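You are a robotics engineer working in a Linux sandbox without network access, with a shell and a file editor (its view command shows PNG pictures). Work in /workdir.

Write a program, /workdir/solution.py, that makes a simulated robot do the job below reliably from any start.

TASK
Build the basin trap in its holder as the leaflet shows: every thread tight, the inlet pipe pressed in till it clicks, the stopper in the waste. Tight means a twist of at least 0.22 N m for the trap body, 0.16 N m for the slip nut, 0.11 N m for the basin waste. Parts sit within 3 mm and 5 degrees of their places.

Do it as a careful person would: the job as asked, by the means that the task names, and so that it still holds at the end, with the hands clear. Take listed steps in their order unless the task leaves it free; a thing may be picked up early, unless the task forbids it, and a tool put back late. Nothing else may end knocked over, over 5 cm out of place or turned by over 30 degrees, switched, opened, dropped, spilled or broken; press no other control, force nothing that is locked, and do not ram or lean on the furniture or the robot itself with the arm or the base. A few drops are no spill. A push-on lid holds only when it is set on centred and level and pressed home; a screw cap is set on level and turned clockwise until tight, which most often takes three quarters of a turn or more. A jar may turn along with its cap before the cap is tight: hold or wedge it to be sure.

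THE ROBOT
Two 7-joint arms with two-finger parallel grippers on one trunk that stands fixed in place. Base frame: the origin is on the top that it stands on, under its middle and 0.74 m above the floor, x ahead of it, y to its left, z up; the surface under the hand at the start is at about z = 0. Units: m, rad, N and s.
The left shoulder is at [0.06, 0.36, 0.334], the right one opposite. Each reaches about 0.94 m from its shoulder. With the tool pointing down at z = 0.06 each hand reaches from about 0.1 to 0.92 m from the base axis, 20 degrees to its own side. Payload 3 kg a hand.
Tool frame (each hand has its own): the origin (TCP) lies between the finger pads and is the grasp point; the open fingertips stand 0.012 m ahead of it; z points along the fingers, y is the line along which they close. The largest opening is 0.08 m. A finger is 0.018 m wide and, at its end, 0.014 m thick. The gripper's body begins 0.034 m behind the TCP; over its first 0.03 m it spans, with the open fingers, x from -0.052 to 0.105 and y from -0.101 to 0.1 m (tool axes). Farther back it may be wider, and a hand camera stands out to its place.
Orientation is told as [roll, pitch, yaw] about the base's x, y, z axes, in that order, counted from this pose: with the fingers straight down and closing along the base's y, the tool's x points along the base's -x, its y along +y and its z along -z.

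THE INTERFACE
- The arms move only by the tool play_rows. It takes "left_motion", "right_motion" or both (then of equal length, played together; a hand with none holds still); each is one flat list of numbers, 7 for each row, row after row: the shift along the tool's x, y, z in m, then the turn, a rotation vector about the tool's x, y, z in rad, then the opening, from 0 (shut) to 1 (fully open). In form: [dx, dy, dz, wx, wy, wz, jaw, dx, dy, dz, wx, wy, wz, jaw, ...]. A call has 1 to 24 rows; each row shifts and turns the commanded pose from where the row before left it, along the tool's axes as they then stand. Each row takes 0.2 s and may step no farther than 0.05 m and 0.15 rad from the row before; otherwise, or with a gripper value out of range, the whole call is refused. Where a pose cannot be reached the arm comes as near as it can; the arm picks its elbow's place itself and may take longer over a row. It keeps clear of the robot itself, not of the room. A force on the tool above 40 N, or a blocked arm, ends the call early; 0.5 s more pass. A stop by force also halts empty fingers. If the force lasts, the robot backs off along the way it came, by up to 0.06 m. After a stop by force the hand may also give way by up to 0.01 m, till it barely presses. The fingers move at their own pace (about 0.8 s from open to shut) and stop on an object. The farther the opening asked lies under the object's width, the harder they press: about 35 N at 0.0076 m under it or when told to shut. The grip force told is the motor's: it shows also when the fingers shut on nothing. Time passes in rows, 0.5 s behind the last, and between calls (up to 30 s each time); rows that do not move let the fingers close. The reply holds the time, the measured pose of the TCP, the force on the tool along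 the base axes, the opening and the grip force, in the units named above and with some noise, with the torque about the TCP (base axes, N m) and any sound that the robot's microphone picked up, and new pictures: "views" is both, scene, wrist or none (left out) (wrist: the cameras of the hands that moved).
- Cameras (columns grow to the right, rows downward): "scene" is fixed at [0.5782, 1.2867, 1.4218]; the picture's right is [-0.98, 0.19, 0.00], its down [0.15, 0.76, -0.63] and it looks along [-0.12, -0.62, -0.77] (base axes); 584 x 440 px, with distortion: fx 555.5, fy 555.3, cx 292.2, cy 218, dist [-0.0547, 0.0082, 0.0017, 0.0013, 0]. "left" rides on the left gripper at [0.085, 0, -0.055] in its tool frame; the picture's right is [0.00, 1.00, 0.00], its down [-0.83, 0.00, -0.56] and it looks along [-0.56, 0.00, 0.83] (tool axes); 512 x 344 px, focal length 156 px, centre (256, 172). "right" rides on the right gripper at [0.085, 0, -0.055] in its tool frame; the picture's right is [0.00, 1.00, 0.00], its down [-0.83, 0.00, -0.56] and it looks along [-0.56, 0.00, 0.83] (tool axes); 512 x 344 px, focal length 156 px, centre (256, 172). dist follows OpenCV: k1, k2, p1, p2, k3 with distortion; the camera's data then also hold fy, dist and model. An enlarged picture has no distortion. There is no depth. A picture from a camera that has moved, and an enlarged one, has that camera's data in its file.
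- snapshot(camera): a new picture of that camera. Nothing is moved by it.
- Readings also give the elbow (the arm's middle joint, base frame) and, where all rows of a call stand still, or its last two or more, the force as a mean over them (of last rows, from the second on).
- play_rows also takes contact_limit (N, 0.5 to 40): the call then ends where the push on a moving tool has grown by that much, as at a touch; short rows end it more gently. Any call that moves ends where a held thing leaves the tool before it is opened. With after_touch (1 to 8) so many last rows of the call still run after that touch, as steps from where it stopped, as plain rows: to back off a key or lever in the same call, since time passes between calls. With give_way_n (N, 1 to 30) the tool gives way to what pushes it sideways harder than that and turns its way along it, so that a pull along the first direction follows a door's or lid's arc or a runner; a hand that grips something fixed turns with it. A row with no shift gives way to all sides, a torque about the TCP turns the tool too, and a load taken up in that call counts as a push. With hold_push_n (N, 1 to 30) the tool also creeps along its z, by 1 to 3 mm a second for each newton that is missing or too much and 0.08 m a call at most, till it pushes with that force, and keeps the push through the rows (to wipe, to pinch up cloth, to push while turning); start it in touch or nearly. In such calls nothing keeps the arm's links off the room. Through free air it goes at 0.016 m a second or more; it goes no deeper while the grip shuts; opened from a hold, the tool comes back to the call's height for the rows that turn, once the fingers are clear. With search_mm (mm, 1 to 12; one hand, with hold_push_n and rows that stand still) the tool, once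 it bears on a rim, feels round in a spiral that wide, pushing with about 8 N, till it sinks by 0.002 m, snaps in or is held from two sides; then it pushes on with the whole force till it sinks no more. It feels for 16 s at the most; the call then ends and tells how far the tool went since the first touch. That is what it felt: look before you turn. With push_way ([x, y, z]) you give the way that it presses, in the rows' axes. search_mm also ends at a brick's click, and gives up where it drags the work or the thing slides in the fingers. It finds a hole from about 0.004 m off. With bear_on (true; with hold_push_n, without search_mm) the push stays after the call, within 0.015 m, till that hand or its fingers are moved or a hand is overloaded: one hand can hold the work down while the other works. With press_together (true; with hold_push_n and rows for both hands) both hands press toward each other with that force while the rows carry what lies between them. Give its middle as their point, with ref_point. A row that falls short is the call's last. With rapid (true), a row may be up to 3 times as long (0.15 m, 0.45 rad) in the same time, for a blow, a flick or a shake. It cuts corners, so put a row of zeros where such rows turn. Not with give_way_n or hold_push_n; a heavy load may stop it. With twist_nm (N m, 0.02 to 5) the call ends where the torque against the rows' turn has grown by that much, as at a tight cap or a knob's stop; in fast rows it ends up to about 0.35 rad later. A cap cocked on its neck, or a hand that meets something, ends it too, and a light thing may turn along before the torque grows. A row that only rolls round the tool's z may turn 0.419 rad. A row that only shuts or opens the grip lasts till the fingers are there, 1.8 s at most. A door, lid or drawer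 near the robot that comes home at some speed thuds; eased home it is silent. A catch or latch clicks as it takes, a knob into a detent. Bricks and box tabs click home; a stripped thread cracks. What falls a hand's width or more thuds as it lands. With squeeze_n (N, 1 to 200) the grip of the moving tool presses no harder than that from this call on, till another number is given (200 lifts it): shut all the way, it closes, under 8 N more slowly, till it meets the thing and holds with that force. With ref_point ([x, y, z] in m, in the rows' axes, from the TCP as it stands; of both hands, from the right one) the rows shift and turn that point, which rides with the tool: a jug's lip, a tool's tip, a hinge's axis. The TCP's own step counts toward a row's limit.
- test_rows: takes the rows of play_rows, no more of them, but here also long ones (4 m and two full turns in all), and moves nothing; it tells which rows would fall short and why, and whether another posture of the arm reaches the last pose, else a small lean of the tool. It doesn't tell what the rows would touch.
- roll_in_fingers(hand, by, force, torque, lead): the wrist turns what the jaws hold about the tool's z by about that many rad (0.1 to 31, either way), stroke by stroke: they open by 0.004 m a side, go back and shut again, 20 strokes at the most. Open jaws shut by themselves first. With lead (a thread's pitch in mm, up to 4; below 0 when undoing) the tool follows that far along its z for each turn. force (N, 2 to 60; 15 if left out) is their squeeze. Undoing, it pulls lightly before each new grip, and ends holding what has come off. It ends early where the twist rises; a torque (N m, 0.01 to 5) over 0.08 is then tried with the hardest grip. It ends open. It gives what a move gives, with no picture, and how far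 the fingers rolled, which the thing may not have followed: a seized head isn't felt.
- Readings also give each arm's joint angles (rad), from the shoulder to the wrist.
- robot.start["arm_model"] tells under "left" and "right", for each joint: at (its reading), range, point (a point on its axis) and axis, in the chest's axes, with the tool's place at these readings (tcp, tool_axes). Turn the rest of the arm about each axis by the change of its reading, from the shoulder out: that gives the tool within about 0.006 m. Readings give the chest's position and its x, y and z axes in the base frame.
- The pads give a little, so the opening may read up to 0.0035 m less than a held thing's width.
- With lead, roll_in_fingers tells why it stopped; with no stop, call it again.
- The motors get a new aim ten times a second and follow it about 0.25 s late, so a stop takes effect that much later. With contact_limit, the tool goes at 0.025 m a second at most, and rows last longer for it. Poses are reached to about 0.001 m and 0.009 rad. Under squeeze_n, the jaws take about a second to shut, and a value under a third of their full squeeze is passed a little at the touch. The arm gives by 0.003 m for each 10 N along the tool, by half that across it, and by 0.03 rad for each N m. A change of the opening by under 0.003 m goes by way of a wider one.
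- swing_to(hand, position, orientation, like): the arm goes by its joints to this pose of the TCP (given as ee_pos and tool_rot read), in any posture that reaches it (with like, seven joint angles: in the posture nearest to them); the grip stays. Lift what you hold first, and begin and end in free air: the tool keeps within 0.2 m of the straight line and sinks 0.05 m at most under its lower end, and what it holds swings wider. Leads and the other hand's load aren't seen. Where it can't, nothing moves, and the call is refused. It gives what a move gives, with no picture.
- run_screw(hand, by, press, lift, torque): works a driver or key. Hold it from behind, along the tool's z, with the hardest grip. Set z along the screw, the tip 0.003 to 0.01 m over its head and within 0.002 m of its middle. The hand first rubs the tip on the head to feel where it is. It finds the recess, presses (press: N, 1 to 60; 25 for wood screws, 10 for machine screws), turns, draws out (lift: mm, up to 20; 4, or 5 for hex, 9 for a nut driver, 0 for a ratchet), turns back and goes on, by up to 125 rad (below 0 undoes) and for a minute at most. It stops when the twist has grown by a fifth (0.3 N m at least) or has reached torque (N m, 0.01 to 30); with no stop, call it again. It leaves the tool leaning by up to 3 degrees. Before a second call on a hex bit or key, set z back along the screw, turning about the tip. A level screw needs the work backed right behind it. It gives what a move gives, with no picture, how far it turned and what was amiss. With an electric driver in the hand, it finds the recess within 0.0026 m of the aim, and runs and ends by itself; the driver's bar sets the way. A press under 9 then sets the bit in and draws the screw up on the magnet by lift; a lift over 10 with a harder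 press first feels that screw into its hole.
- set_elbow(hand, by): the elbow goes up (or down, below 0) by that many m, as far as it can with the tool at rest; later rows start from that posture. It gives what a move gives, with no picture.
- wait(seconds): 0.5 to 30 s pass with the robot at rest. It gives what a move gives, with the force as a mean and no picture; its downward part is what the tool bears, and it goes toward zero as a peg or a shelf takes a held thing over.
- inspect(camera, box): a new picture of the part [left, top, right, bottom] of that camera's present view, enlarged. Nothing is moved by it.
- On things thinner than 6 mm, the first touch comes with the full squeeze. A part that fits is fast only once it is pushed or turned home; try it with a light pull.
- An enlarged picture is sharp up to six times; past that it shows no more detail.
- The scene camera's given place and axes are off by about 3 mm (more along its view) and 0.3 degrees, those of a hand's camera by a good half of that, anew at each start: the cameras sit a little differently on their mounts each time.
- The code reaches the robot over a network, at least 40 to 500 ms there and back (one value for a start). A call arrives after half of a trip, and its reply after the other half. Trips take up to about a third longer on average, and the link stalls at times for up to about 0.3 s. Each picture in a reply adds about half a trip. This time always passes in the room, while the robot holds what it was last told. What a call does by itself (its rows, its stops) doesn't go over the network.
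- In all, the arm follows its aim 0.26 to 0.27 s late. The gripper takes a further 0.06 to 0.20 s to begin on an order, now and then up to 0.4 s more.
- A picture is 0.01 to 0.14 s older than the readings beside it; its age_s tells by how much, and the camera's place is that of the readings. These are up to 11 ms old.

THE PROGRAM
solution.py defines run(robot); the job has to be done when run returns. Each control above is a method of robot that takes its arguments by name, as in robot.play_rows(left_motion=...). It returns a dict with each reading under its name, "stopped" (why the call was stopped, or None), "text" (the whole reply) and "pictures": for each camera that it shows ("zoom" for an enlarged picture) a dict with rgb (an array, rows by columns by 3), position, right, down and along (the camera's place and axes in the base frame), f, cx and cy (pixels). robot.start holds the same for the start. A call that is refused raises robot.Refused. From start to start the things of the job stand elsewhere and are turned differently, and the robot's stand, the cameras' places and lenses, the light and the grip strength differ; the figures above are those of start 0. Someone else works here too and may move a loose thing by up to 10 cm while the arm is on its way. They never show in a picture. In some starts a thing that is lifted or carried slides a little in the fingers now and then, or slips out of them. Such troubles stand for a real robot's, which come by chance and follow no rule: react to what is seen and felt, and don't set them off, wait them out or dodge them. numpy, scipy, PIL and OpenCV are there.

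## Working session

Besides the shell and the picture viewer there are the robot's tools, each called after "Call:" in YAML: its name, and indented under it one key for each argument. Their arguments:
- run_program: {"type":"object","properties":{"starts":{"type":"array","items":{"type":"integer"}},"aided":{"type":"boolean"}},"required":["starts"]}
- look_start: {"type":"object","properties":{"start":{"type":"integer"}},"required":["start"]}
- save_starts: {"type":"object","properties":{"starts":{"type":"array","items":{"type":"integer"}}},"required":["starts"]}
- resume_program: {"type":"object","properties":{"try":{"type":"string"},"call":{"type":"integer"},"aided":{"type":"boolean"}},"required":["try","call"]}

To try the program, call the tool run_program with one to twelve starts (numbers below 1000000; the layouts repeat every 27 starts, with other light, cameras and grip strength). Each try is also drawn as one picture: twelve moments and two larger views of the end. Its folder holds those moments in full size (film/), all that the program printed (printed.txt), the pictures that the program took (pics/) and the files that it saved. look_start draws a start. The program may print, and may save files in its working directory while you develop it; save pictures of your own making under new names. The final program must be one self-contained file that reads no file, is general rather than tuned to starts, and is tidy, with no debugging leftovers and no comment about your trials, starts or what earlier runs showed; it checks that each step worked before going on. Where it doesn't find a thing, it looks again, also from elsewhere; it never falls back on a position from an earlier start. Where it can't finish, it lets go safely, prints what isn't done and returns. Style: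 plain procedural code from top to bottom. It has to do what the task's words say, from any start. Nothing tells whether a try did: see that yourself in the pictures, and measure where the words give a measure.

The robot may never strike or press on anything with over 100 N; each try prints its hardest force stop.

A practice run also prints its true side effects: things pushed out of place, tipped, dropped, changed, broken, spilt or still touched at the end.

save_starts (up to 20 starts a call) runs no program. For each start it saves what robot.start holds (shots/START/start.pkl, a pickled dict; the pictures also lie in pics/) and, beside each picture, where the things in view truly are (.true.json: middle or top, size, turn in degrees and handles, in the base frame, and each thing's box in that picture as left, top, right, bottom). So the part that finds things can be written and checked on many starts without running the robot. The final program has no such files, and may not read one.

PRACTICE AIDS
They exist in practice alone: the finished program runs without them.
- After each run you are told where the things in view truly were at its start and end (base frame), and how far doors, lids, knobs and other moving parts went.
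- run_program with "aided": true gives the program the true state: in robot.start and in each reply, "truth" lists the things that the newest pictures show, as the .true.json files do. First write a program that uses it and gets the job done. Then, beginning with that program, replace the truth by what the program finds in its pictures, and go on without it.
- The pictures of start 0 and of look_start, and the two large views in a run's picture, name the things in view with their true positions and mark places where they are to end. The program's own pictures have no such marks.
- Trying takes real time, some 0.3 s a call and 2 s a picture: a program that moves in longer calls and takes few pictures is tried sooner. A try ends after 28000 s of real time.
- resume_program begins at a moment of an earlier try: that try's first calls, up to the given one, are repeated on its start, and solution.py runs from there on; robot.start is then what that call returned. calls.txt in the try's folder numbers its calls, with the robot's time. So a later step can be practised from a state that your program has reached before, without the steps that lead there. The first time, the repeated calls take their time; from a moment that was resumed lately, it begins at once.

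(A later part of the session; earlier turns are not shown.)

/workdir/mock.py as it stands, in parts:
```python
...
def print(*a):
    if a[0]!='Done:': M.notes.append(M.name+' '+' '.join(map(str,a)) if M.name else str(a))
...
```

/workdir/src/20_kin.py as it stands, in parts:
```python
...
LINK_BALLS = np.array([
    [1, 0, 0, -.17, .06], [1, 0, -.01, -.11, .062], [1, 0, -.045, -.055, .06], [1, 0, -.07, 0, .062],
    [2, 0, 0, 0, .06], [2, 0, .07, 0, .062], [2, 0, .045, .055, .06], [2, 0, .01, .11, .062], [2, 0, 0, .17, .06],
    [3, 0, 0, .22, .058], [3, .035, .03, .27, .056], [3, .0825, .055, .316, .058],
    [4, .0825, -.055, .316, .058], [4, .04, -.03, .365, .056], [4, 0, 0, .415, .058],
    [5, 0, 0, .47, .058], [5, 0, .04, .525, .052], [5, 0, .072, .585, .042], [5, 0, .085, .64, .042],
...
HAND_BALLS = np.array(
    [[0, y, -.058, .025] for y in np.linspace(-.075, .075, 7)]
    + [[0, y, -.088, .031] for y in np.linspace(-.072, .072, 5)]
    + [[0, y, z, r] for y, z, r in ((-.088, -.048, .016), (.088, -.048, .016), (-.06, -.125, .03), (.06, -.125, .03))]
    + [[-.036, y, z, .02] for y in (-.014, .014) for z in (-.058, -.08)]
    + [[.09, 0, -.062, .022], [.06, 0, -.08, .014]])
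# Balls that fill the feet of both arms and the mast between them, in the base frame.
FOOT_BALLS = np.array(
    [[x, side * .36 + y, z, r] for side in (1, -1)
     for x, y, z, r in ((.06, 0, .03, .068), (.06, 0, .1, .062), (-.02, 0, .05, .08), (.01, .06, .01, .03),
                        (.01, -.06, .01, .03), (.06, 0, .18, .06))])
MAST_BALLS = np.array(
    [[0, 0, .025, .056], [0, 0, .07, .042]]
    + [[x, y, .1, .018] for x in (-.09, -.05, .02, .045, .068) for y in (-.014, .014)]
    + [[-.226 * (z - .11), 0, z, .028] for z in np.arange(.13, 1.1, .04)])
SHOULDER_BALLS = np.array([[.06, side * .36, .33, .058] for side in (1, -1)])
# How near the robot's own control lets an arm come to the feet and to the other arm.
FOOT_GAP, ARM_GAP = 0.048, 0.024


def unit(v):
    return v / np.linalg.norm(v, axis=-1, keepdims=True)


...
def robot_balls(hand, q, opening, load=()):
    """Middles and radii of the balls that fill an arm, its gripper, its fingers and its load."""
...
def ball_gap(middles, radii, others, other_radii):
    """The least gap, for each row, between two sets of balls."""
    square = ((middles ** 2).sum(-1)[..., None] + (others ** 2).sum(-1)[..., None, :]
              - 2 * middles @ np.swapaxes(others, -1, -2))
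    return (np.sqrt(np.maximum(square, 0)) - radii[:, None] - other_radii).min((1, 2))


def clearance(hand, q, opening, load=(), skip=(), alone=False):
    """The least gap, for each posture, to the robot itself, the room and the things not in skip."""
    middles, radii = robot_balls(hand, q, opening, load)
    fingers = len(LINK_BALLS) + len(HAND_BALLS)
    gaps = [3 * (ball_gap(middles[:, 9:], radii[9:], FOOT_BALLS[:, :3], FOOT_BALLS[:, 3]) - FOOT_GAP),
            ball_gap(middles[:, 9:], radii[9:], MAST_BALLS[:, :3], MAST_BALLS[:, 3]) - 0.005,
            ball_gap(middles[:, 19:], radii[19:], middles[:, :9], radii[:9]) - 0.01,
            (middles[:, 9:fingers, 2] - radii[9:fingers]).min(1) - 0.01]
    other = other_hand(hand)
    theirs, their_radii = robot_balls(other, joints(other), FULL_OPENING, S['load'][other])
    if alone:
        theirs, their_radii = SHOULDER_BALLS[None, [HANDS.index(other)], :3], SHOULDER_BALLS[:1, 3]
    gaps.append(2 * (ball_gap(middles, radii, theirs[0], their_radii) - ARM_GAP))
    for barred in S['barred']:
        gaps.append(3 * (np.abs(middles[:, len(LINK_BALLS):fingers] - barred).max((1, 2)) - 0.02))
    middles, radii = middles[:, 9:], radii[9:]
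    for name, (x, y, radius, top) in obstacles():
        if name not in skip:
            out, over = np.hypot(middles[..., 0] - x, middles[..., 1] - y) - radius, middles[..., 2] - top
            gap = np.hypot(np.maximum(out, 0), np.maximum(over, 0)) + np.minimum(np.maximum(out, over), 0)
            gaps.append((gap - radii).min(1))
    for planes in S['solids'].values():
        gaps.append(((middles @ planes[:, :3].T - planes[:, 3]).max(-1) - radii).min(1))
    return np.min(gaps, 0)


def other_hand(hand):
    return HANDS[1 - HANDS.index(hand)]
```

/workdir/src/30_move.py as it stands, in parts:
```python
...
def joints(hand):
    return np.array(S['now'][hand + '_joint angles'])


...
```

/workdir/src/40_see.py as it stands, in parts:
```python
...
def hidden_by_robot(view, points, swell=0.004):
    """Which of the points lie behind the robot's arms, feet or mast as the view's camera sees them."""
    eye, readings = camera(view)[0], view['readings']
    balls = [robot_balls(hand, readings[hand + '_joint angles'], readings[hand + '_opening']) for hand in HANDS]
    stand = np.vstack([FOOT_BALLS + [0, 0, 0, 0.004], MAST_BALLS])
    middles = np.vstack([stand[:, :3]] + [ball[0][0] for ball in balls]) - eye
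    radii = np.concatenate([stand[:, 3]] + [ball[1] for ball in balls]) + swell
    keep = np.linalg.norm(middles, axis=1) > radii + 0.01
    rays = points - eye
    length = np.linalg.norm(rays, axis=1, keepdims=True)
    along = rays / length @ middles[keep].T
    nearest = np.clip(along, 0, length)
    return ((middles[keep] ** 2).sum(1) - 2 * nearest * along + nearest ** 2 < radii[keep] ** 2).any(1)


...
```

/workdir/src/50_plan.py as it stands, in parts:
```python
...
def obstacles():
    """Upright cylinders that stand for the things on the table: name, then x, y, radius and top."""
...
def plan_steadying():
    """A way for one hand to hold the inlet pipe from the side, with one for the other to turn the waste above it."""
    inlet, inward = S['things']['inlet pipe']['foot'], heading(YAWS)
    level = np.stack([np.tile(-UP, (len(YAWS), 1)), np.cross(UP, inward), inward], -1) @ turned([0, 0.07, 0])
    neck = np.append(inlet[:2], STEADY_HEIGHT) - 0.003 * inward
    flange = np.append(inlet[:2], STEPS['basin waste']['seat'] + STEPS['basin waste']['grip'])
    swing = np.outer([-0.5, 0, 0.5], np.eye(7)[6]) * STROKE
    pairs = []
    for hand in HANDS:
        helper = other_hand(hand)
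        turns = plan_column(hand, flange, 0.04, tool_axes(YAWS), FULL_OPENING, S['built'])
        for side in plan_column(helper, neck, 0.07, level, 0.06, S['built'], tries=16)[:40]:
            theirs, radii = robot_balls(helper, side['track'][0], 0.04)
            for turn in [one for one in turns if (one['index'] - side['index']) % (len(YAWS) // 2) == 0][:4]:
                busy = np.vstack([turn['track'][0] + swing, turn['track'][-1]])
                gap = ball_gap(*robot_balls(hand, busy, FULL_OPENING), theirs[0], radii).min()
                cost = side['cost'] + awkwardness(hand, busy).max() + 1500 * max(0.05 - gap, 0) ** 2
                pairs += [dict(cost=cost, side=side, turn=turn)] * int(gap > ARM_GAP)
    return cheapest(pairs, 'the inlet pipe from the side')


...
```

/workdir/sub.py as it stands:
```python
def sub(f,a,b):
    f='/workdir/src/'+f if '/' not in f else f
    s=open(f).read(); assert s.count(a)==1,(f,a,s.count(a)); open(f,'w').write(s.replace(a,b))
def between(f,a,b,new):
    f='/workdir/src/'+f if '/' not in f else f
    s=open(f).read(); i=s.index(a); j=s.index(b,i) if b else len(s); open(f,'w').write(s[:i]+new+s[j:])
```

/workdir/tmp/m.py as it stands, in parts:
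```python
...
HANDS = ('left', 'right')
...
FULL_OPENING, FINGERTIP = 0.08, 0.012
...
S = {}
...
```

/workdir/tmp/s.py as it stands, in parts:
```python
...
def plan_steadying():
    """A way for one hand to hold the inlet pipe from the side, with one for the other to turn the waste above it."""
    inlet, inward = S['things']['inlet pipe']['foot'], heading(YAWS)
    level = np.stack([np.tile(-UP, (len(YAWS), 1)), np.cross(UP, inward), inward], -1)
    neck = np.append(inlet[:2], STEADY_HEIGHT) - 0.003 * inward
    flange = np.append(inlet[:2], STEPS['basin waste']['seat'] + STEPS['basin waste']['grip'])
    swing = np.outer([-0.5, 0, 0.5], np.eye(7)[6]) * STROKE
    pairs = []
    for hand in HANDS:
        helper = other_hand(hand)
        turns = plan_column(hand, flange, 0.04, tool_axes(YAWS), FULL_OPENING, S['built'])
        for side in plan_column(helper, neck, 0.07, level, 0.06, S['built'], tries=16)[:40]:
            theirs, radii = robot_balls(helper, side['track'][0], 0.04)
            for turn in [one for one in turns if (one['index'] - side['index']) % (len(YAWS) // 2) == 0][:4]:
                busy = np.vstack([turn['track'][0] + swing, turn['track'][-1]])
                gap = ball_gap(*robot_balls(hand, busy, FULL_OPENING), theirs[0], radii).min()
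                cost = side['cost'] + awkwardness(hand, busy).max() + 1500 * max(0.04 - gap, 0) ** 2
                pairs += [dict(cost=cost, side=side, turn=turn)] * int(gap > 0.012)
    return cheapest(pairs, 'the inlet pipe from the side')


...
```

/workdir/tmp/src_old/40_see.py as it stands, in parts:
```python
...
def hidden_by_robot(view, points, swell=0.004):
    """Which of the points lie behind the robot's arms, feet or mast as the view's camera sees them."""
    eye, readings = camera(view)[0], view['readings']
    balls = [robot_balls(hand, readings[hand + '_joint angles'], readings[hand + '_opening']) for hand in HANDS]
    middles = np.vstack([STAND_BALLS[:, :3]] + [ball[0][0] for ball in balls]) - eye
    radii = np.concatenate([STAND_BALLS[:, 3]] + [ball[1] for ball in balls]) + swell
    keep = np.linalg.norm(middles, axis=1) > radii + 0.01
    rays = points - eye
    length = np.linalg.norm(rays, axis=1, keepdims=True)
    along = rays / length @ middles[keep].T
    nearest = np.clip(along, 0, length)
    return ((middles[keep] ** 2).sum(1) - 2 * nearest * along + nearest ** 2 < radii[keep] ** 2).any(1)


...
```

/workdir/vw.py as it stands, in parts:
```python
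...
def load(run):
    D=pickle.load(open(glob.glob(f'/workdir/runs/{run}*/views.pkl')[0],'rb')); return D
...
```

```bash
cd /workdir && cat src/45_fit.py src/47_find.py; cat vw.py; nproc; free -g
```

```text
# ---------------------------------------------------------------- measuring by edges

def edge_field(view, blur=0.0):
    """Products of the picture's slopes, from which follows how sharp an edge is in any direction."""
    if 'field' not in view:
        smooth = cv2.GaussianBlur(np.sqrt(view['rgb'] + 4), (0, 0), 0.9)
        across, down = cv2.Sobel(smooth, -1, 1, 0, ksize=1), cv2.Sobel(smooth, -1, 0, 1, ksize=1)
        view['field'] = np.dstack([(a * b).sum(-1) for a, b in ((across, across), (across, down), (down, down))])
    return cv2.GaussianBlur(view['field'], (0, 0), blur) if blur else view['field']


def sharpness(field, pixels, normals):
    """How much more the picture changes along the normals than across them."""
    xx, xy, yy = np.moveaxis(sample(field, pixels), -1, 0)
    x, y = normals[..., 0], normals[..., 1]
    return np.sqrt(np.maximum((xx - yy) * (x * x - y * y) + 4 * xy * x * y, 0))


def hidden_by_part(name, points, eye):
    """Which points lie behind a part; the points and the eye are given in the part's frame."""
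    part = PARTS[name]
    if 'section' not in part:
        section = cv2.fillPoly(np.zeros((480, 140), np.uint8), [np.int32(np.round(part['outline'] * 4000)) + 1], 1)
        part['section'] = cv2.erode(np.column_stack([section[:, 1], section[:, 1:]]), np.ones((3, 3), np.uint8))
    rays = points[:, None] + np.arange(0.0015, 0.15, 0.0008)[:, None] * unit(eye - points)[:, None]
    hidden = sample(part['section'], np.dstack([np.hypot(rays[..., 0], rays[..., 1]), rays[..., 2]]) * 4000 + 1) > 0
    if name == 'trap body':
        for near, far, radius in OUTLET + [0.0003, -0.0003, -0.0003]:
            hidden |= ((rays[..., 0] > near) & (rays[..., 0] < far)
                       & (np.hypot(rays[..., 1], rays[..., 2] - OUTLET_HEIGHT) < radius))
    return hidden.any(1)


def outlet_lines(eye):
    """Points on the rims and the contour of the trap body's outlet, with their directions."""
    axis, eye = np.eye(3)[0], eye - OUTLET_HEIGHT * UP
    around = np.roll(heading(np.linspace(0, 2 * np.pi, 40, endpoint=False)), 1, -1)
    points = [reach * axis + OUTLET[1, 2] * around for reach in OUTLET[1, :2]]
    directions = [np.cross(axis, around)] * 2
    for near, far, radius in OUTLET:
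        for side in (1, -1):
            angle = np.arctan2(eye[2], eye[1]) + side * np.arccos(min(radius / np.hypot(*eye[1:]), 1))
            points.append(np.linspace(near, far, 8)[1:-1, None] * axis + radius * np.roll(heading(angle), 1))
            directions.append(np.tile(axis, (6, 1)))
    return np.vstack(points) + OUTLET_HEIGHT * UP, np.vstack(directions)


def hex_lines(eye):
    """Points on the lower edges of the cup's hex foot that face the eye, with their directions."""
    outward = np.repeat(heading(np.arange(6) * np.pi / 3), 12, 0)
    along = np.cross(UP, outward)
    points = HEX_FOOT * (outward + np.tile(np.linspace(-0.5, 0.5, 12), 6)[:, None] * along)
    facing = ((eye - points) * outward).sum(1) > 0
    return points[facing], along[facing]


def round_lines(name, eye):
    """Points on the rims and the contour of a turned part, with their directions."""
    outline, around = PARTS[name]['outline'], heading(np.linspace(0, 2 * np.pi, 72, endpoint=False))
    points = [radius * around + height * UP for radius, height in PARTS[name]['rims']]
    directions = [np.cross(UP, around)] * len(points)
    distance, facing = np.hypot(*eye[:2]), bearing(eye)
    for low, high in zip(outline, outline[1:]):
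        if high[1] - low[1] > 0.012 and abs(high[0] - low[0]) < 0.0004 and distance > 1.3 * low[0]:
            wall = np.linspace(low, high, int((high[1] - low[1]) / 0.003))[1:-1]
            for side in (1, -1):
                points.append(wall[:, :1] * heading(facing + side * np.arccos(low[0] / distance)) + wall[:, 1:] * UP)
                directions.append(np.tile(UP, (len(wall), 1)))
    return np.vstack(points), np.vstack(directions)


def holder_lines():
    """Points on the upper edges of the holder's socket and plate, with their directions."""
    corners = heading(np.radians(np.arange(30, 391, 60))) / np.cos(np.pi / 6)
    rings = [corners * apothem + HOLDER_TOP * UP for apothem in HOLDER_HEXAGONS]
    rings.append(np.array([(1, 1, 1), (-1, 1, 1), (-1, -1, 1), (1, -1, 1), (1, 1, 1)]) * HOLDER_PLATE)
    sides = [(a, b) for ring in rings for a, b in zip(ring, ring[1:])]
    return (np.vstack([np.linspace(a, b, 16)[1:-1] for a, b in sides]),
            np.vstack([np.tile(unit(b - a), (14, 1)) for a, b in sides]))


def hidden_by_others(name, points, eye):
    """Which points of a thing lie behind the other parts near it."""
    hidden = np.zeros(len(points), bool)
    for other, thing in S['things'].items():
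        if other != name and len(points) and np.linalg.norm(thing['foot'][:2] - points[0, :2]) < 0.12:
            inward = np.linalg.inv(thing['axes']).T
            hidden |= hidden_by_part(other, (points - thing['foot']) @ inward, (eye - thing['foot']) @ inward)
    return hidden


def seen_lines(view, name, foot, axes, lines=None):
    """The points of a thing's lines that nothing hides in a view, in its own frame, and their normals there."""
    eye = camera(view)[0]
    if name == 'holder':
        local, directions = holder_lines()
    else:
        own_eye = np.linalg.solve(axes, eye - foot)
        local, directions = lines(own_eye) if lines else round_lines(name, own_eye)
        seen = ~hidden_by_part(name, local, own_eye)
        local, directions = local[seen], directions[seen]
    points = foot + local @ axes.T
    pixels = project(view, points)
    seen = in_picture(view, pixels, 3) & ~hidden_by_robot(view, points, 0.0) & ~hidden_by_others(name, points, eye)
    along = unit(project(view, points + 1e-4 * directions @ axes.T) - pixels + 1e-9)
    return local[seen], (along[:, ::-1] * [-1, 1])[seen]


def seek(views, name, foot, axes, reach):
    """The place within reach along the base axes at which a thing's lines lie best on edges, and how well."""
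    lines = [seen_lines(view, name, foot, axes) for view in views]
    step = max(np.linalg.norm(reach) / 16, 0.0005)
    offsets = np.stack(np.meshgrid(*[np.arange(-int(r / step), int(r / step) + 1) * step for r in reach]), -1)
    feet = foot + offsets.reshape(-1, 3)
    scores = np.zeros(len(feet))
    for view, (local, normals) in zip(views, lines):
        blur = 0.3 * step * view['f'] / np.linalg.norm(foot - view['place'])
        pixels = project(view, feet[:, None] + local[::2] @ axes.T)
        scores += np.tanh(sharpness(edge_field(view, blur), pixels, normals[::2]) / 0.5).sum(1)
    return feet[scores.argmax()], scores.max() / max(sum(len(local[::2]) for local, _ in lines), 20)


def nearest_edges(view, pixels, normals, reach):
    """How far along the normals the best near edge lies from each pixel, and how much to trust it."""
    offsets, rows = np.arange(-reach - 0.5, reach + 0.6, 0.5), np.arange(len(pixels))
    sharp = sharpness(edge_field(view, 0.6), pixels[:, None] + offsets[:, None] * normals[:, None], normals[:, None])
    peaks = (sharp[:, 1:-1] >= sharp[:, 2:]) & (sharp[:, 1:-1] >= sharp[:, :-2])
    best = np.argmax(peaks * sharp[:, 1:-1] * np.exp(-0.5 * (offsets[1:-1] / reach) ** 2), 1)
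    window = np.clip(best[:, None] + 1 + np.arange(-4, 5), 0, len(offsets) - 1)
    top = sharp[rows, best + 1]
    mass = np.maximum(sharp[rows[:, None], window] - 0.75 * top[:, None], 0) + 1e-9
    return (mass * offsets[window]).sum(1) / mass.sum(1), peaks[rows, best] * ramp(top, 0.08, 0.5)


def fit(views, name, foot, axes, spread, reaches=(6, 4, 3, 3), about=None):
    """Adjust a thing's pose to the views' edges.

    Spread tells how far to trust, in this order: its place and its turn (in the frame given as about, else at its
    foot along the base axes), its width, and the place and the turn of the camera on its mount.
    Gives the foot, the axes, the mount's error and the share of the thing's lines that edges bear out.
    """
    error, spread = S['mount error'][views[0]['hand']], np.pad(spread, (0, 13 - len(spread)))
    free, change = np.eye(13)[spread > 0], np.zeros(13)
    origin, frame = about or (foot, np.eye(3))

    def posed(change):
        turn = turned(frame @ change[3:6])
        return origin + frame @ change[:3] + turn @ (foot - origin), turn @ axes

    def pixels(change, view, local):
        place, turn = posed(change)
        return project(view, place + (local + change[6] * local * [1, 1, 0]) @ turn.T, error + change[7:])

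    for reach in reaches:
        slopes, offsets, trust = [], [], []
        for view in views:
            local, normals = seen_lines(view, name, *posed(change))
            here = pixels(change, view, local)
            offset, weight = nearest_edges(view, here, normals, reach)
            slopes.append([((pixels(change + 1e-6 * one, view, local) - here) * normals).sum(1) / 1e-6 for one in free])
            offsets.append(offset)
            trust.append(weight)
        slopes, offsets, trust = np.hstack(slopes).T, np.hstack(offsets), np.hstack(trust)
        move, stiffness = np.zeros(len(free)), (free @ spread) ** -2.0
        for _ in range(6):
            weight = trust / (1 + ((offsets - slopes @ move) / (reach / 4)) ** 2) / 9
            move = np.linalg.solve(slopes.T @ (slopes * weight[:, None]) + np.diag(stiffness),
                                   slopes.T @ (weight * offsets) - stiffness * (free @ change))
        change = change + move @ free
    borne_out = (np.sqrt(trust) * (np.abs(offsets - slopes @ move) < 1.5)).sum() / max(len(trust), 40)
    return *posed(change), error + change[7:], borne_out


def best_turn(views, name, lines, reach):
    """Turn a part about its own axis, within reach, to where the lines lie best on edges; gives how well they do."""
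    thing, scores = S['things'][name], []
    turns = np.arange(-reach, reach, np.radians(1 if reach < 1 else 3))
    fields = [edge_field(view, 1.5) for view in views]
    for turn in turns:
        axes, total, count = thing['axes'] @ turned(turn * UP), 0, 15
        for view, field in zip(views, fields):
            local, normals = seen_lines(view, name, thing['foot'], axes, lines)
            total += np.tanh(sharpness(field, project(view, thing['foot'] + local @ axes.T), normals) / 0.5).sum()
            count += len(local)
        scores.append(total / count)
    offsets = wrap(turns - turns[np.argmax(scores)], 2 * reach)
    weight = np.maximum(np.array(scores) - 0.8 * max(scores), 1e-9) * (np.abs(offsets) < 0.15)
    thing['axes'] = thing['axes'] @ turned((turns[np.argmax(scores)] + weight @ offsets / weight.sum()) * UP)
    return max(scores)


def ring_match(view, name, likeness, foot, axes):
    """How much of a ring in this pose has its colour in the view."""
    outline, around = PARTS[name]['outline'], heading(np.linspace(0, 2 * np.pi, 30, endpoint=False))
    inset = outline.mean(0) + 0.6 * (outline - outline.mean(0))
    points = foot + np.vstack([radius * around + height * UP for radius, height in inset]) @ axes.T
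    points = points[~hidden_by_others(name, points, camera(view)[0])]
    return sample(likeness, project(view, points)).sum() / max(len(points), 20)


# ---------------------------------------------------------------- finding things on the table

MAP_CORNER, MAP_STEP, MAP_SIZE = np.array([-0.15, -0.6]), 0.0015, (800, 1000)


def map_points(every):
    x, y = np.meshgrid(np.arange(0, MAP_SIZE[0], every), np.arange(0, MAP_SIZE[1], every))
    return np.dstack([np.dstack([x, y]) * MAP_STEP + MAP_CORNER, 0 * x])


def table_map(views):
    """Views from one place, the widest first, laid out on the table's plane."""
    points, eye = map_points(1), camera(views[0])[0]
    rgb, seen = np.zeros(points.shape, np.float32), np.zeros(points.shape[:2], bool)
    for view in views:
        pixels = project(view, points)
        inside = in_picture(view, pixels)
        rgb[inside], seen = sample(view['rgb'], pixels[inside]), seen | inside
    coarse = map_points(4)
    hidden = hidden_by_robot(views[0], coarse.reshape(-1, 3)).reshape(coarse.shape[:2])
    seen &= cv2.resize(hidden.astype(np.float32), MAP_SIZE) < 0.5
    seen &= np.linalg.norm(points[..., :2] - eye[:2], axis=-1) < 2.2 * eye[2]
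    near = rgb[seen & (np.linalg.norm(points[..., :2] - [0.3, 0.1], axis=-1) < 0.5)][::7]
    blueness = (near[:, 2] - near[:, 0]) / (near.sum(1) + 12)
    table = np.median(near[blueness >= np.percentile(blueness, 85) - 0.06], axis=0)
    balance = S['balance'].setdefault(views[0]['hand'], np.float32(TABLE_COLOUR / table))
    return dict(colour_classes(cv2.GaussianBlur(rgb, (0, 0), 0.6) * balance), eye=eye, seen=np.float32(seen),
                views=views)


def on_map(chart, layer, points):
    """A layer's values where the camera sees these points in space."""
    eye = chart['eye']
    scale = eye[2] / np.maximum(eye[2] - points[..., 2:], 1e-3)
    return sample(chart[layer], (eye[:2] + (points[..., :2] - eye[:2]) * scale - MAP_CORNER) / MAP_STEP)


def mask_solids(chart):
    """Mark as unseen what lies behind the leaflet or the trap, or beyond the table."""
    coarse, eye = map_points(4), chart['eye']
    hidden = np.zeros(coarse.shape[:2], bool)
    for height in np.arange(0, min(LEAFLET_HEIGHT, eye[2]), 0.01):
        points = coarse + (eye - coarse) * height / eye[2]
        if 'leaflet' in S['solids']:
            planes = S['solids']['leaflet']
            hidden |= (points @ planes[:, :3].T - planes[:, 3]).max(-1) < 0.003
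        if S['built'] and height < trap_top():
            hidden |= np.linalg.norm(points[..., :2] - S['holder'][:2], axis=-1) < 0.031
    if S['table'] is not None:
        hidden |= (coarse @ S['table'][:, :3].T - S['table'][:, 3]).max(-1) > 0
    chart['seen'] *= cv2.resize(hidden.astype(np.float32), MAP_SIZE) < 0.5


def placed(local, poses):
    """Points of a thing in the base frame, for rows of its x, y and yaw."""
    along = heading(poses[:, 2:3])
    return (poses[:, None] * [1, 1, 0] + local[:, :1] * along + local[:, 1:2] * np.cross(UP, along)
            + local[:, 2:] * UP)


def find_flat_thing(charts, colour, inside, outside, filling, yaws, coarse):
    """The x, y and yaw at which points inside a border have the colour and points outside it the table's."""
    def score(poses, spread):
        total = weight = filled = room = 0
        for chart in charts:
            inner, outer = placed(inside(spread), poses), placed(outside(spread), poses)
            seen = on_map(chart, 'seen', inner) * on_map(chart, 'seen', outer)
            total = total + (seen * on_map(chart, colour, inner) * on_map(chart, 'table', outer)).sum(1)
            weight = weight + seen.sum(1)
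            middle = placed(filling, poses)
            seen = on_map(chart, 'seen', middle)
            filled, room = filled + (seen * on_map(chart, colour, middle)).sum(1), room + seen.sum(1)
        return total / (weight + 0.2 * len(inside(spread))) * filled / (room + 1)
< truncated lines 275-304 >
..._leaflet(charts):
    """The leaflet's faces as planes; its pose is that of the middle of its foot, with y to the back."""
    half, slope = LEAFLET_WIDTH / 2, unit(np.array([0, LEAFLET_LEAN, LEAFLET_HEIGHT]))
    across, rise = np.eye(3)[0], np.linspace(0.01, 0.16, 5)
    border = np.array([x * across for x in np.linspace(-0.9, 0.9, 10) * half]
                      + [e * half * across + r * slope for e in (-1, 1) for r in rise])
    inward = np.array([slope] * 10 + [across] * 5 + [-across] * 5)
    outward = np.array([[0, -1, 0]] * 10 + [-across] * 5 + [across] * 5)
    filling = np.array([x * half * across + r * slope for x in (-.8, -.3, .3, .8) for r in (0.04, 0.12, 0.2)])
    shifted = np.array([0, -0.02, 0])
    place, score = find_flat_thing(charts, 'pale', lambda spread: border + spread * inward + shifted,
                                   lambda spread: border + spread * outward + shifted, filling + shifted,
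                                   np.radians(np.arange(0, 360, 7.5)), 0.024)
    x = heading(place[2])
    y, foot = np.cross(UP, x), placed(shifted[None], place[None])[0, 0]
    front = slope[1] * UP - slope[2] * y
    return np.array([[*x, x @ foot + half], [*-x, half - x @ foot], [*y, y @ foot + LEAFLET_DEPTH],
                     [*UP, LEAFLET_HEIGHT], [*front, front @ foot]]), score


def find_table(charts):
    """The table's edges as outward normals and distances, the far one first; they are square with the holder."""
    across = heading(S['holder'][2] + np.pi / 2)
    away = across * np.sign(across @ S['solids']['leaflet'][2, :3])
    sides = heading(bearing(away) + np.arange(4) * np.pi / 2)
    points = map_points(4)
    table = np.max([on_map(chart, 'seen', points) * on_map(chart, 'table', points) for chart in charts], 0) > 0.8
    table = cv2.morphologyEx(table.astype(np.uint8), cv2.MORPH_OPEN, np.ones((5, 5))) > 0
    return np.column_stack([sides, np.percentile(points[table] @ sides.T, 99.8, axis=0)])


def outline_score(chart, name, feet):
    """How well an upright part with its foot at these places matches its colour's outline, and how much is seen."""
    part, eye = PARTS[name], chart['eye']
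    corners = part['outline'][cv2.convexHull(np.float32(part['outline']), returnPoints=False)[:, 0]]
    around = heading(np.linspace(0, 2 * np.pi, 20, endpoint=False))[:, :2]
    scale = eye[2] / (eye[2] - feet[:, 2:] - corners[:, 1])
    reach = ((feet[:, :2] - eye[:2]) @ around.T)[..., None] + corners[:, 0]
    outermost = (reach * scale[:, None]).argmax(-1)
    scale = np.take_along_axis(scale, outermost, 1)[..., None]
    border = eye[:2] + (feet[:, None, :2] - eye[:2] + corners[outermost, :1] * around) * scale

    def layer(kind, outward):
        return sample(chart[kind], (border + outward * around - MAP_CORNER) / MAP_STEP)

    seen = layer('seen', 0.003) * layer('seen', -0.003)
    match = layer(part['colour'], -0.0022) * (1 - layer(part['colour'], 0.003))
    return (seen * match).mean(1), seen.mean(1)


def rest_height(name, places):
    """How high the foot of a part lies at these places: seals rest on the ribs of their board."""
    if name not in SEALS or S['board'] is None:
        return np.zeros(len(places))
    along = heading(S['board'][2])[:2]
    local = (places[:, :2] - S['board'][:2]) @ np.array([along, [-along[1], along[0]]]).T
    return np.where((np.abs(local) < BOARD[:2]).all(1), RIB_TOP, 0.0)


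def outline_candidates(charts, name, count=4):
    """The few places where a part's outline fits best."""
    part, feet = PARTS[name], map_points(2)
    near = np.zeros(feet.shape[:2], np.float32)
    for chart in charts:
        size = int(2 * part['radius'] / MAP_STEP) | 1
        chart['near'] = cv2.blur(chart[part['colour']] * chart['seen'], (size, size))
        near = np.maximum(near, on_map(chart, 'near', feet + part['height'] / 2 * UP))
    likely = (near > (0.08 if name in SEALS else 0.25)) & (np.linalg.norm(feet, axis=-1) < 0.95)
    if not likely.any():
        return []
    feet[likely, 2] = rest_height(name, feet[likely])
    match, weight = np.zeros_like(near), np.zeros_like(near)
    for chart in charts:
        one = np.zeros_like(near)
        one[likely], seen = outline_score(chart, name, feet[likely])
        match += (one + cv2.dilate(one, np.ones((3, 3)))) / 2
        weight[likely] += seen
    score, found = match * likely / np.maximum(weight + 0.1, 0.8), []
    while len(found) < count and score.max() > 0.15:
        best = np.unravel_index(score.argmax(), score.shape)
        found.append((feet[best].copy(), float(score[best])))
        score[np.linalg.norm(feet[..., :2] - feet[best][:2], axis=-1) < 0.03] = 0
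    return found


def sharpest_views(charts, point):
    """Of each chart that sees a point, the view that shows it best."""
    return [max(chart['views'], key=lambda view: (in_picture(view, project(view, point), 30), view['f']))
            for chart in charts if on_map(chart, 'seen', point) > 0.5]


def find_parts(charts, names):
    """Give each of these parts the free place at which its outline and its edges fit best, if there is one."""
    found = []
    for name in names:
        for foot, score in outline_candidates(charts, name):
            views, fits = sharpest_views(charts, foot + PARTS[name]['height'] / 2 * UP), []
            for view in views:
                near = seek([view], name, foot, np.eye(3), (0.008, 0.008, 0))[0]
                fits.append(fit([view], name, near, np.eye(3), [0.003, 0.003], (3, 3)))
            if fits:
                found.append((score + np.mean([one[3] for one in fits]), name, max(fits, key=lambda one: one[3])[0],
                              views))
    for score, name, foot, views in sorted(found, key=lambda one: -one[0]):
        taken = any(np.linalg.norm(thing['foot'][:2] - foot[:2]) < 0.03 for thing in S['things'].values())
        if score > 1.0 and name not in S['things'] and not taken:
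            S['things'][name] = dict(foot=foot, axes=np.eye(3))
            if name == 'trap body':
                best_turn(views, name, outlet_lines, np.pi)

# usage: vw.py run out call[,call..] ; draws the close-ups with the model lines as known after the fit
import sys,pickle,glob
exec(''.join(open(f).read() for f in sorted(glob.glob('/workdir/src/*.py'))))
np.set_printoptions(suppress=True,precision=4,linewidth=200)
def load(run):
    D=pickle.load(open(glob.glob(f'/workdir/runs/{run}*/views.pkl')[0],'rb')); return D
def select(D,n):
    for k,v,st in D['views']:
        if k==n:
            S.clear(); S.update(pickle.loads(pickle.dumps(st))); S['arm']=D['arm']; S['lens']=D['lens']; S['now']=v['readings']
            return dict(v,rgb=v['rgb'].astype(np.float32))
def draw(v,items,scale=1.25):
    im=cv2.resize(np.clip(v['rgb']*1.2,0,255).astype(np.uint8),None,fx=scale,fy=scale,interpolation=cv2.INTER_CUBIC)
    for (name,foot,axes),col in zip(items,[(255,255,0),(255,0,255),(0,255,255),(0,255,0)]):
        local,_=seen_lines(v,name,foot,axes)
        for p in (project(v,foot+local@axes.T)+.5)*scale-.5: cv2.circle(im,tuple(np.int32(np.round(p))),0,col,1)
    return im
def sheet(ims,out,cols=2):
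    h=max(i.shape[0] for i in ims); w=max(i.shape[1] for i in ims); ims=[np.pad(i,((0,h-i.shape[0]),(0,w-i.shape[1]),(0,0))) for i in ims]
    while len(ims)%cols: ims.append(0*ims[0])
    cv2.imwrite(out,np.vstack([np.hstack(ims[i:i+cols]) for i in range(0,len(ims),cols)])[...,::-1])
def state(path):
    S.clear(); S.update(pickle.load(open(glob.glob('/workdir/runs/'+path)[0],'rb')))
def gaps(hand,q,opening,load=()):
    m,r=robot_balls(hand,q,opening,load); m=m[0]; o=other_hand(hand); tm,tr=robot_balls(o,joints(o),.08); out=[]
    for tag,a,ar,off,b,br in (('stand',m[9:],r[9:],9,np.vstack([FOOT_BALLS,MAST_BALLS])[:,:3],np.vstack([FOOT_BALLS,MAST_BALLS])[:,3]),('self',m[19:],r[19:],19,m[:9],r[:9]),('other',m,r,0,tm[0],tr)):
        d=np.linalg.norm(a[:,None]-b[None],axis=-1)-ar[:,None]-br; i,j=np.unravel_index(d.argmin(),d.shape); out.append(f'{tag} {d.min():.3f} ball{i+off}{a[i].round(3)} vs{j}{b[j].round(3)}')
    return ' | '.join(out)
if __name__=='__main__':
    D=load(sys.argv[1])
    if len(sys.argv)==2: print([k for k,_,_ in D['views']]); sys.exit()
    ims=[]
    for n in map(int,sys.argv[2].split(',')):
        v=select(D,n); im=draw(v,[],float(sys.argv[4]) if len(sys.argv)>4 else 1.0); cv2.putText(im,str(n),(4,16),0,.5,(255,255,0),1); ims.append(im)
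    sheet(ims,'/workdir/tmp/a.png',int(sys.argv[3]) if len(sys.argv)>3 else 3)
2
               total        used        free      shared  buff/cache   available
Mem:               3           0           3           0           0           3
Swap:              0           0           0
```

```bash
cd /workdir && cat tmp/holders.json; python3 - <<'E'
import json,numpy as np
for n in range(20):
    d={}
    for c in ('scene','left','right'):
        for o in json.load(open(f'shots/{n}/pics/000_{c}.true.json'))['things']: d[o['name']]=o
    near=[]
    for k,o in d.items():
        if 'centre' not in o: continue
        c=np.array(o['centre'][:2]); r=min(np.hypot(c[0]-.06,c[1]-s*.36) for s in (1,-1))
        if r<.2: near.append(f"{k} r={r:.3f} ({c[0]:.2f},{c[1]:.2f})"+(f" yaw{o['yaw']:.0f}" if 'board' in k else ''))
    print(n,len(d),near, [k for k in ('seal board','trap leaflet') if k not in d])
print(list(d))
E
sed -n 55,95p src/47_find.py
```

```text
{"0":[0.346,0.147,0.786],"1":[0.340,-0.051,1.573],"6":[0.341,0.152,1.569],"9":[0.341,0.050,1.571],"12":[0.276,0.077,0.788],"15":[0.343,0.049,1.575],"17":[0.274,0.076,0.787]}
0 11 [] []
1 13 ['basin waste r=0.198 (0.10,-0.17)'] []
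2 13 ['inlet pipe r=0.153 (0.08,0.21)'] []
3 12 ['cup seal r=0.174 (0.23,0.32)', 'neck seal r=0.195 (0.22,0.24)'] ['seal board']
4 13 [] []
5 13 ['inlet pipe r=0.182 (0.13,0.19)', 'basin waste r=0.188 (0.17,-0.21)'] []
6 13 ['hair catcher r=0.122 (0.09,0.24)'] []
7 13 [] []
8 13 [] []
9 13 ['waste stopper r=0.169 (0.16,0.23)'] []
10 13 ['dip pipe r=0.199 (0.15,0.18)'] []
11 12 ['cup seal r=0.191 (0.25,0.35)', 'neck seal r=0.177 (0.22,0.28)', 'waste washer r=0.190 (0.19,0.22)'] ['seal board']
12 13 [] []
13 12 [] []
14 12 [] []
15 12 ['cup seal r=0.143 (0.13,0.23)'] ['seal board']
16 11 [] []
17 13 ['trap cup r=0.186 (0.13,0.19)', 'inlet pipe r=0.132 (0.05,-0.23)'] []
18 13 [] []
19 12 ['cup seal r=0.173 (0.22,0.29)'] ['seal board']
['trap cup', 'hair catcher', 'cup seal', 'dip pipe', 'neck seal', 'waste washer', 'waste stopper', 'trap body', 'slip nut', 'inlet pipe', 'basin waste', 'trap leaflet']
def placed(local, poses):
    """Points of a thing in the base frame, for rows of its x, y and yaw."""
    along = heading(poses[:, 2:3])
    return (poses[:, None] * [1, 1, 0] + local[:, :1] * along + local[:, 1:2] * np.cross(UP, along)
            + local[:, 2:] * UP)


def find_flat_thing(charts, colour, inside, outside, filling, yaws, coarse):
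    """The x, y and yaw at which points inside a border have the colour and points outside it the table's."""
    def score(poses, spread):
        total = weight = filled = room = 0
        for chart in charts:
            inner, outer = placed(inside(spread), poses), placed(outside(spread), poses)
            seen = on_map(chart, 'seen', inner) * on_map(chart, 'seen', outer)
            total = total + (seen * on_map(chart, colour, inner) * on_map(chart, 'table', outer)).sum(1)
            weight = weight + seen.sum(1)
            middle = placed(filling, poses)
            seen = on_map(chart, 'seen', middle)
            filled, room = filled + (seen * on_map(chart, colour, middle)).sum(1), room + seen.sum(1)
        return total / (weight + 0.2 * len(inside(spread))) * filled / (room + 1)

    spots = map_points(int(coarse / MAP_STEP)).reshape(-1, 3)
    spots = spots[np.max([on_map(chart, 'seen', spots) * on_map(chart, colour, spots) for chart in charts], 0) > 0.3]
    spots = spots[np.linalg.norm(spots, axis=1) < 0.85]
    if not len(spots):
        return np.zeros(3), 0.0
    scores = np.array([score(spots + yaw * UP, coarse) for yaw in yaws])
    turn, spot = np.unravel_index(scores.argmax(), scores.shape)
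    best, steps = spots[spot] + yaws[turn] * UP, np.array([coarse, coarse, yaws[1] - yaws[0]])
    grid = np.mgrid[-4:5, -4:5, -4:5].reshape(3, -1).T / 4
    for share in (1.5, 0.7, 0.3):
        poses = best + grid * steps * share
        scores = score(poses, max(0.004, coarse * share / 3))
        top = scores > 0.98 * scores.max()
        best = poses[top].mean(0) if top.any() else best
    return best, scores.max()


def find_slab(charts, colour, size):
    """The place of a rectangular slab."""
    side = np.linspace(-0.8, 0.8, 6)
```

View /workdir/shots/15/pics/000_scene.png

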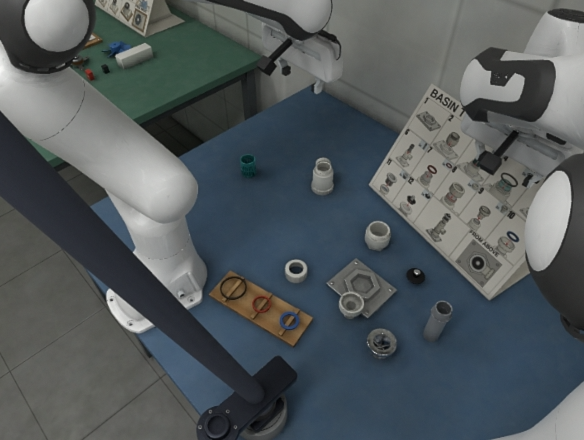

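```bash
cd /workdir && cat > tmp/e1.py <<'E'
exec(open('sub.py').read())
between('20_kin.py','# Balls that fill the feet of both arms','\n\ndef unit(v)','''# Balls that fill the feet of both arms and the mast between them, in the base frame.
STAND_BALLS = np.array(
    [[x, side * .36 + y, z, r] for side in (1, -1)
     for x, y, z, r in ((.06, 0, .03, .072), (.06, 0, .1, .066), (-.02, 0, .05, .084), (.01, .06, .01, .034),
                        (.01, -.06, .01, .034), (.06, 0, .18, .064))]
    + [[0, 0, .025, .056], [0, 0, .07, .042]]
    + [[x, y, .1, .018] for x in (-.09, -.05, .02, .045, .068) for y in (-.014, .014)]
    + [[-.226 * (z - .11), 0, z, .028] for z in np.arange(.13, 1.1, .04)])
SHOULDERS = np.array([[.06, .36, .33], [.06, -.36, .33]])
# The robot's own control keeps an arm out of a cylinder round each foot (radius, top), and this far from the other.
FOOT_GUARD, ARM_GAP = (0.108, 0.19), 0.024
''')
between('20_kin.py','def clearance(','def other_hand','''def cylinder_gap(middles, radii, x, y, radius, top):
    """The least gap, for each row, between balls and an upright cylinder."""
    out, over = np.hypot(middles[..., 0] - x, middles[..., 1] - y) - radius, middles[..., 2] - top
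    return (np.hypot(np.maximum(out, 0), np.maximum(over, 0)) + np.minimum(np.maximum(out, over), 0) - radii).min(1)


def clearance(hand, q, opening, load=(), skip=(), alone=False):
    """The least gap, for each posture, to the robot itself, the room and the things not in skip."""
    middles, radii = robot_balls(hand, q, opening, load)
    body, other = slice(len(LINK_BALLS), len(LINK_BALLS) + len(HAND_BALLS)), other_hand(hand)
    theirs, their_radii = robot_balls(other, joints(other), FULL_OPENING, S['load'][other])
    if alone:
        theirs, their_radii = SHOULDERS[None, [HANDS.index(other)]], np.array([0.058])
    gaps = [2 * (ball_gap(middles, radii, theirs[0], their_radii) - ARM_GAP),
            ball_gap(middles[:, 19:], radii[19:], middles[:, :9], radii[:9]) - 0.01,
            2 * ((middles[:, 9:body.stop, 2] - radii[9:body.stop]).min(1) - 0.005)]
    gaps += [3 * (np.abs(middles[:, body] - barred).max((1, 2)) - 0.012) for barred in S['barred']]
    middles, radii = middles[:, 9:], radii[9:]
    gaps.append(ball_gap(middles, radii, STAND_BALLS[:, :3], STAND_BALLS[:, 3]) - 0.005)
    gaps += [3 * cylinder_gap(middles, radii, x, y, *FOOT_GUARD) for x, y, _ in SHOULDERS]
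    gaps += [cylinder_gap(middles, radii, *cylinder) for name, cylinder in obstacles() if name not in skip]
    gaps += [((middles @ planes[:, :3].T - planes[:, 3]).max(-1) - radii).min(1) for planes in S['solids'].values()]
    return np.min(gaps, 0)


''')
sub('40_see.py','''    stand = np.vstack([FOOT_BALLS + [0, 0, 0, 0.004], MAST_BALLS])
    middles = np.vstack([stand[:, :3]] + [ball[0][0] for ball in balls]) - eye
    radii = np.concatenate([stand[:, 3]] + [ball[1] for ball in balls]) + swell''','''    middles = np.vstack([STAND_BALLS[:, :3]] + [ball[0][0] for ball in balls]) - eye
    radii = np.concatenate([STAND_BALLS[:, 3]] + [ball[1] for ball in balls]) + swell''')
sub('50_plan.py','''1500 * max(0.05 - gap, 0) ** 2
                pairs += [dict(cost=cost, side=side, turn=turn)] * int(gap > ARM_GAP)''','''1500 * max(0.04 - gap, 0) ** 2
                pairs += [dict(cost=cost, side=side, turn=turn)] * int(gap > 0.012)''')
E
python3 tmp/e1.py; sed -i 's/np.vstack(\[FOOT_BALLS,MAST_BALLS\])/STAND_BALLS/g' vw.py
python3 - <<'E'
import json,numpy as np
for n in range(20):
    d={}
    for c in ('scene','left','right'):
        for o in json.load(open(f'/workdir/shots/{n}/pics/000_{c}.true.json'))['things']: d[o['name']]=o
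    L=d['trap leaflet']
    print(n,np.round(L['centre'][:2],2),L['yaw'],[ (k[:4],np.round(d[k]['centre'][:2],3).tolist()) for k in ('cup seal','neck seal','waste washer') if k in d], d.get('seal board',{}).get('yaw'))
E
```

```text
0 [ 0.53 -0.08] -139.0 [('cup ', [0.449, 0.478]), ('neck', [0.388, 0.435]), ('wast', [0.33, 0.395])] -145.0
1 [ 0.68 -0.09] -83.0 [('cup ', [0.263, 0.233]), ('neck', [0.256, 0.158]), ('wast', [0.25, 0.088])] -95.0
2 [ 0.58 -0.05] -122.0 [('cup ', [0.441, 0.442]), ('neck', [0.386, 0.39]), ('wast', [0.335, 0.342])] -137.0
3 [0.62 0.08] -83.0 [('cup ', [0.229, 0.319]), ('neck', [0.217, 0.245]), ('wast', [0.206, 0.175])] None
4 [0.65 0.13] -110.0 [('cup ', [0.308, 0.361]), ('neck', [0.307, 0.286]), ('wast', [0.306, 0.216])] -91.0
5 [ 0.56 -0.02] -141.0 [('cup ', [0.401, 0.365]), ('neck', [0.337, 0.326]), ('wast', [0.277, 0.29])] -149.0
6 [0.65 0.22] -81.0 [('cup ', [0.317, 0.426]), ('neck', [0.299, 0.354]), ('wast', [0.281, 0.286])] -105.0
7 [ 0.47 -0.12] -125.0 [('cup ', [0.347, 0.428]), ('neck', [0.333, 0.354]), ('wast', [0.319, 0.286])] -101.0
8 [ 0.54 -0.05] -147.0 [('cup ', [0.359, 0.47]), ('neck', [0.32, 0.406]), ('wast', [0.285, 0.346])] -121.0
9 [ 0.63 -0.03] -97.0 [('cup ', [0.306, 0.32]), ('neck', [0.319, 0.246]), ('wast', [0.33, 0.177])] -80.0
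10 [ 0.56 -0.01] -136.0 [('cup ', [0.534, 0.36]), ('neck', [0.477, 0.311]), ('wast', [0.425, 0.264])] -138.0
11 [0.66 0.06] -85.0 [('cup ', [0.251, 0.351]), ('neck', [0.219, 0.283]), ('wast', [0.189, 0.22])] None
12 [ 0.49 -0.17] -149.0 [('cup ', [0.389, 0.411]), ('neck', [0.371, 0.338]), ('wast', [0.354, 0.27])] -104.0
13 [ 0.52 -0.14] -147.0 [('cup ', [0.551, 0.381]), ('neck', [0.488, 0.341]), ('wast', [0.429, 0.303])] -147.0
14 [ 0.57 -0.1 ] -132.0 [('cup ', [0.346, 0.357]), ('neck', [0.304, 0.295]), ('wast', [0.264, 0.238])] -125.0
15 [0.65 0.02] -101.0 [('cup ', [0.13, 0.235]), ('neck', [0.148, 0.162]), ('wast', [0.164, 0.094])] None
16 [ 0.64 -0.02] -87.0 [('cup ', [0.308, 0.24]), ('neck', [0.273, 0.173]), ('wast', [0.241, 0.111])] -118.0
17 [ 0.43 -0.22] -149.0 [('cup ', [0.342, 0.424]), ('neck', [0.308, 0.357]), ('wast', [0.277, 0.294])] -116.0
18 [ 0.51 -0.08] -134.0 [('cup ', [0.421, 0.456]), ('neck', [0.352, 0.427]), ('wast', [0.287, 0.401])] -158.0
19 [ 0.61 -0.11] -102.0 [('cup ', [0.219, 0.292]), ('neck', [0.234, 0.219]), ('wast', [0.248, 0.15])] None
```

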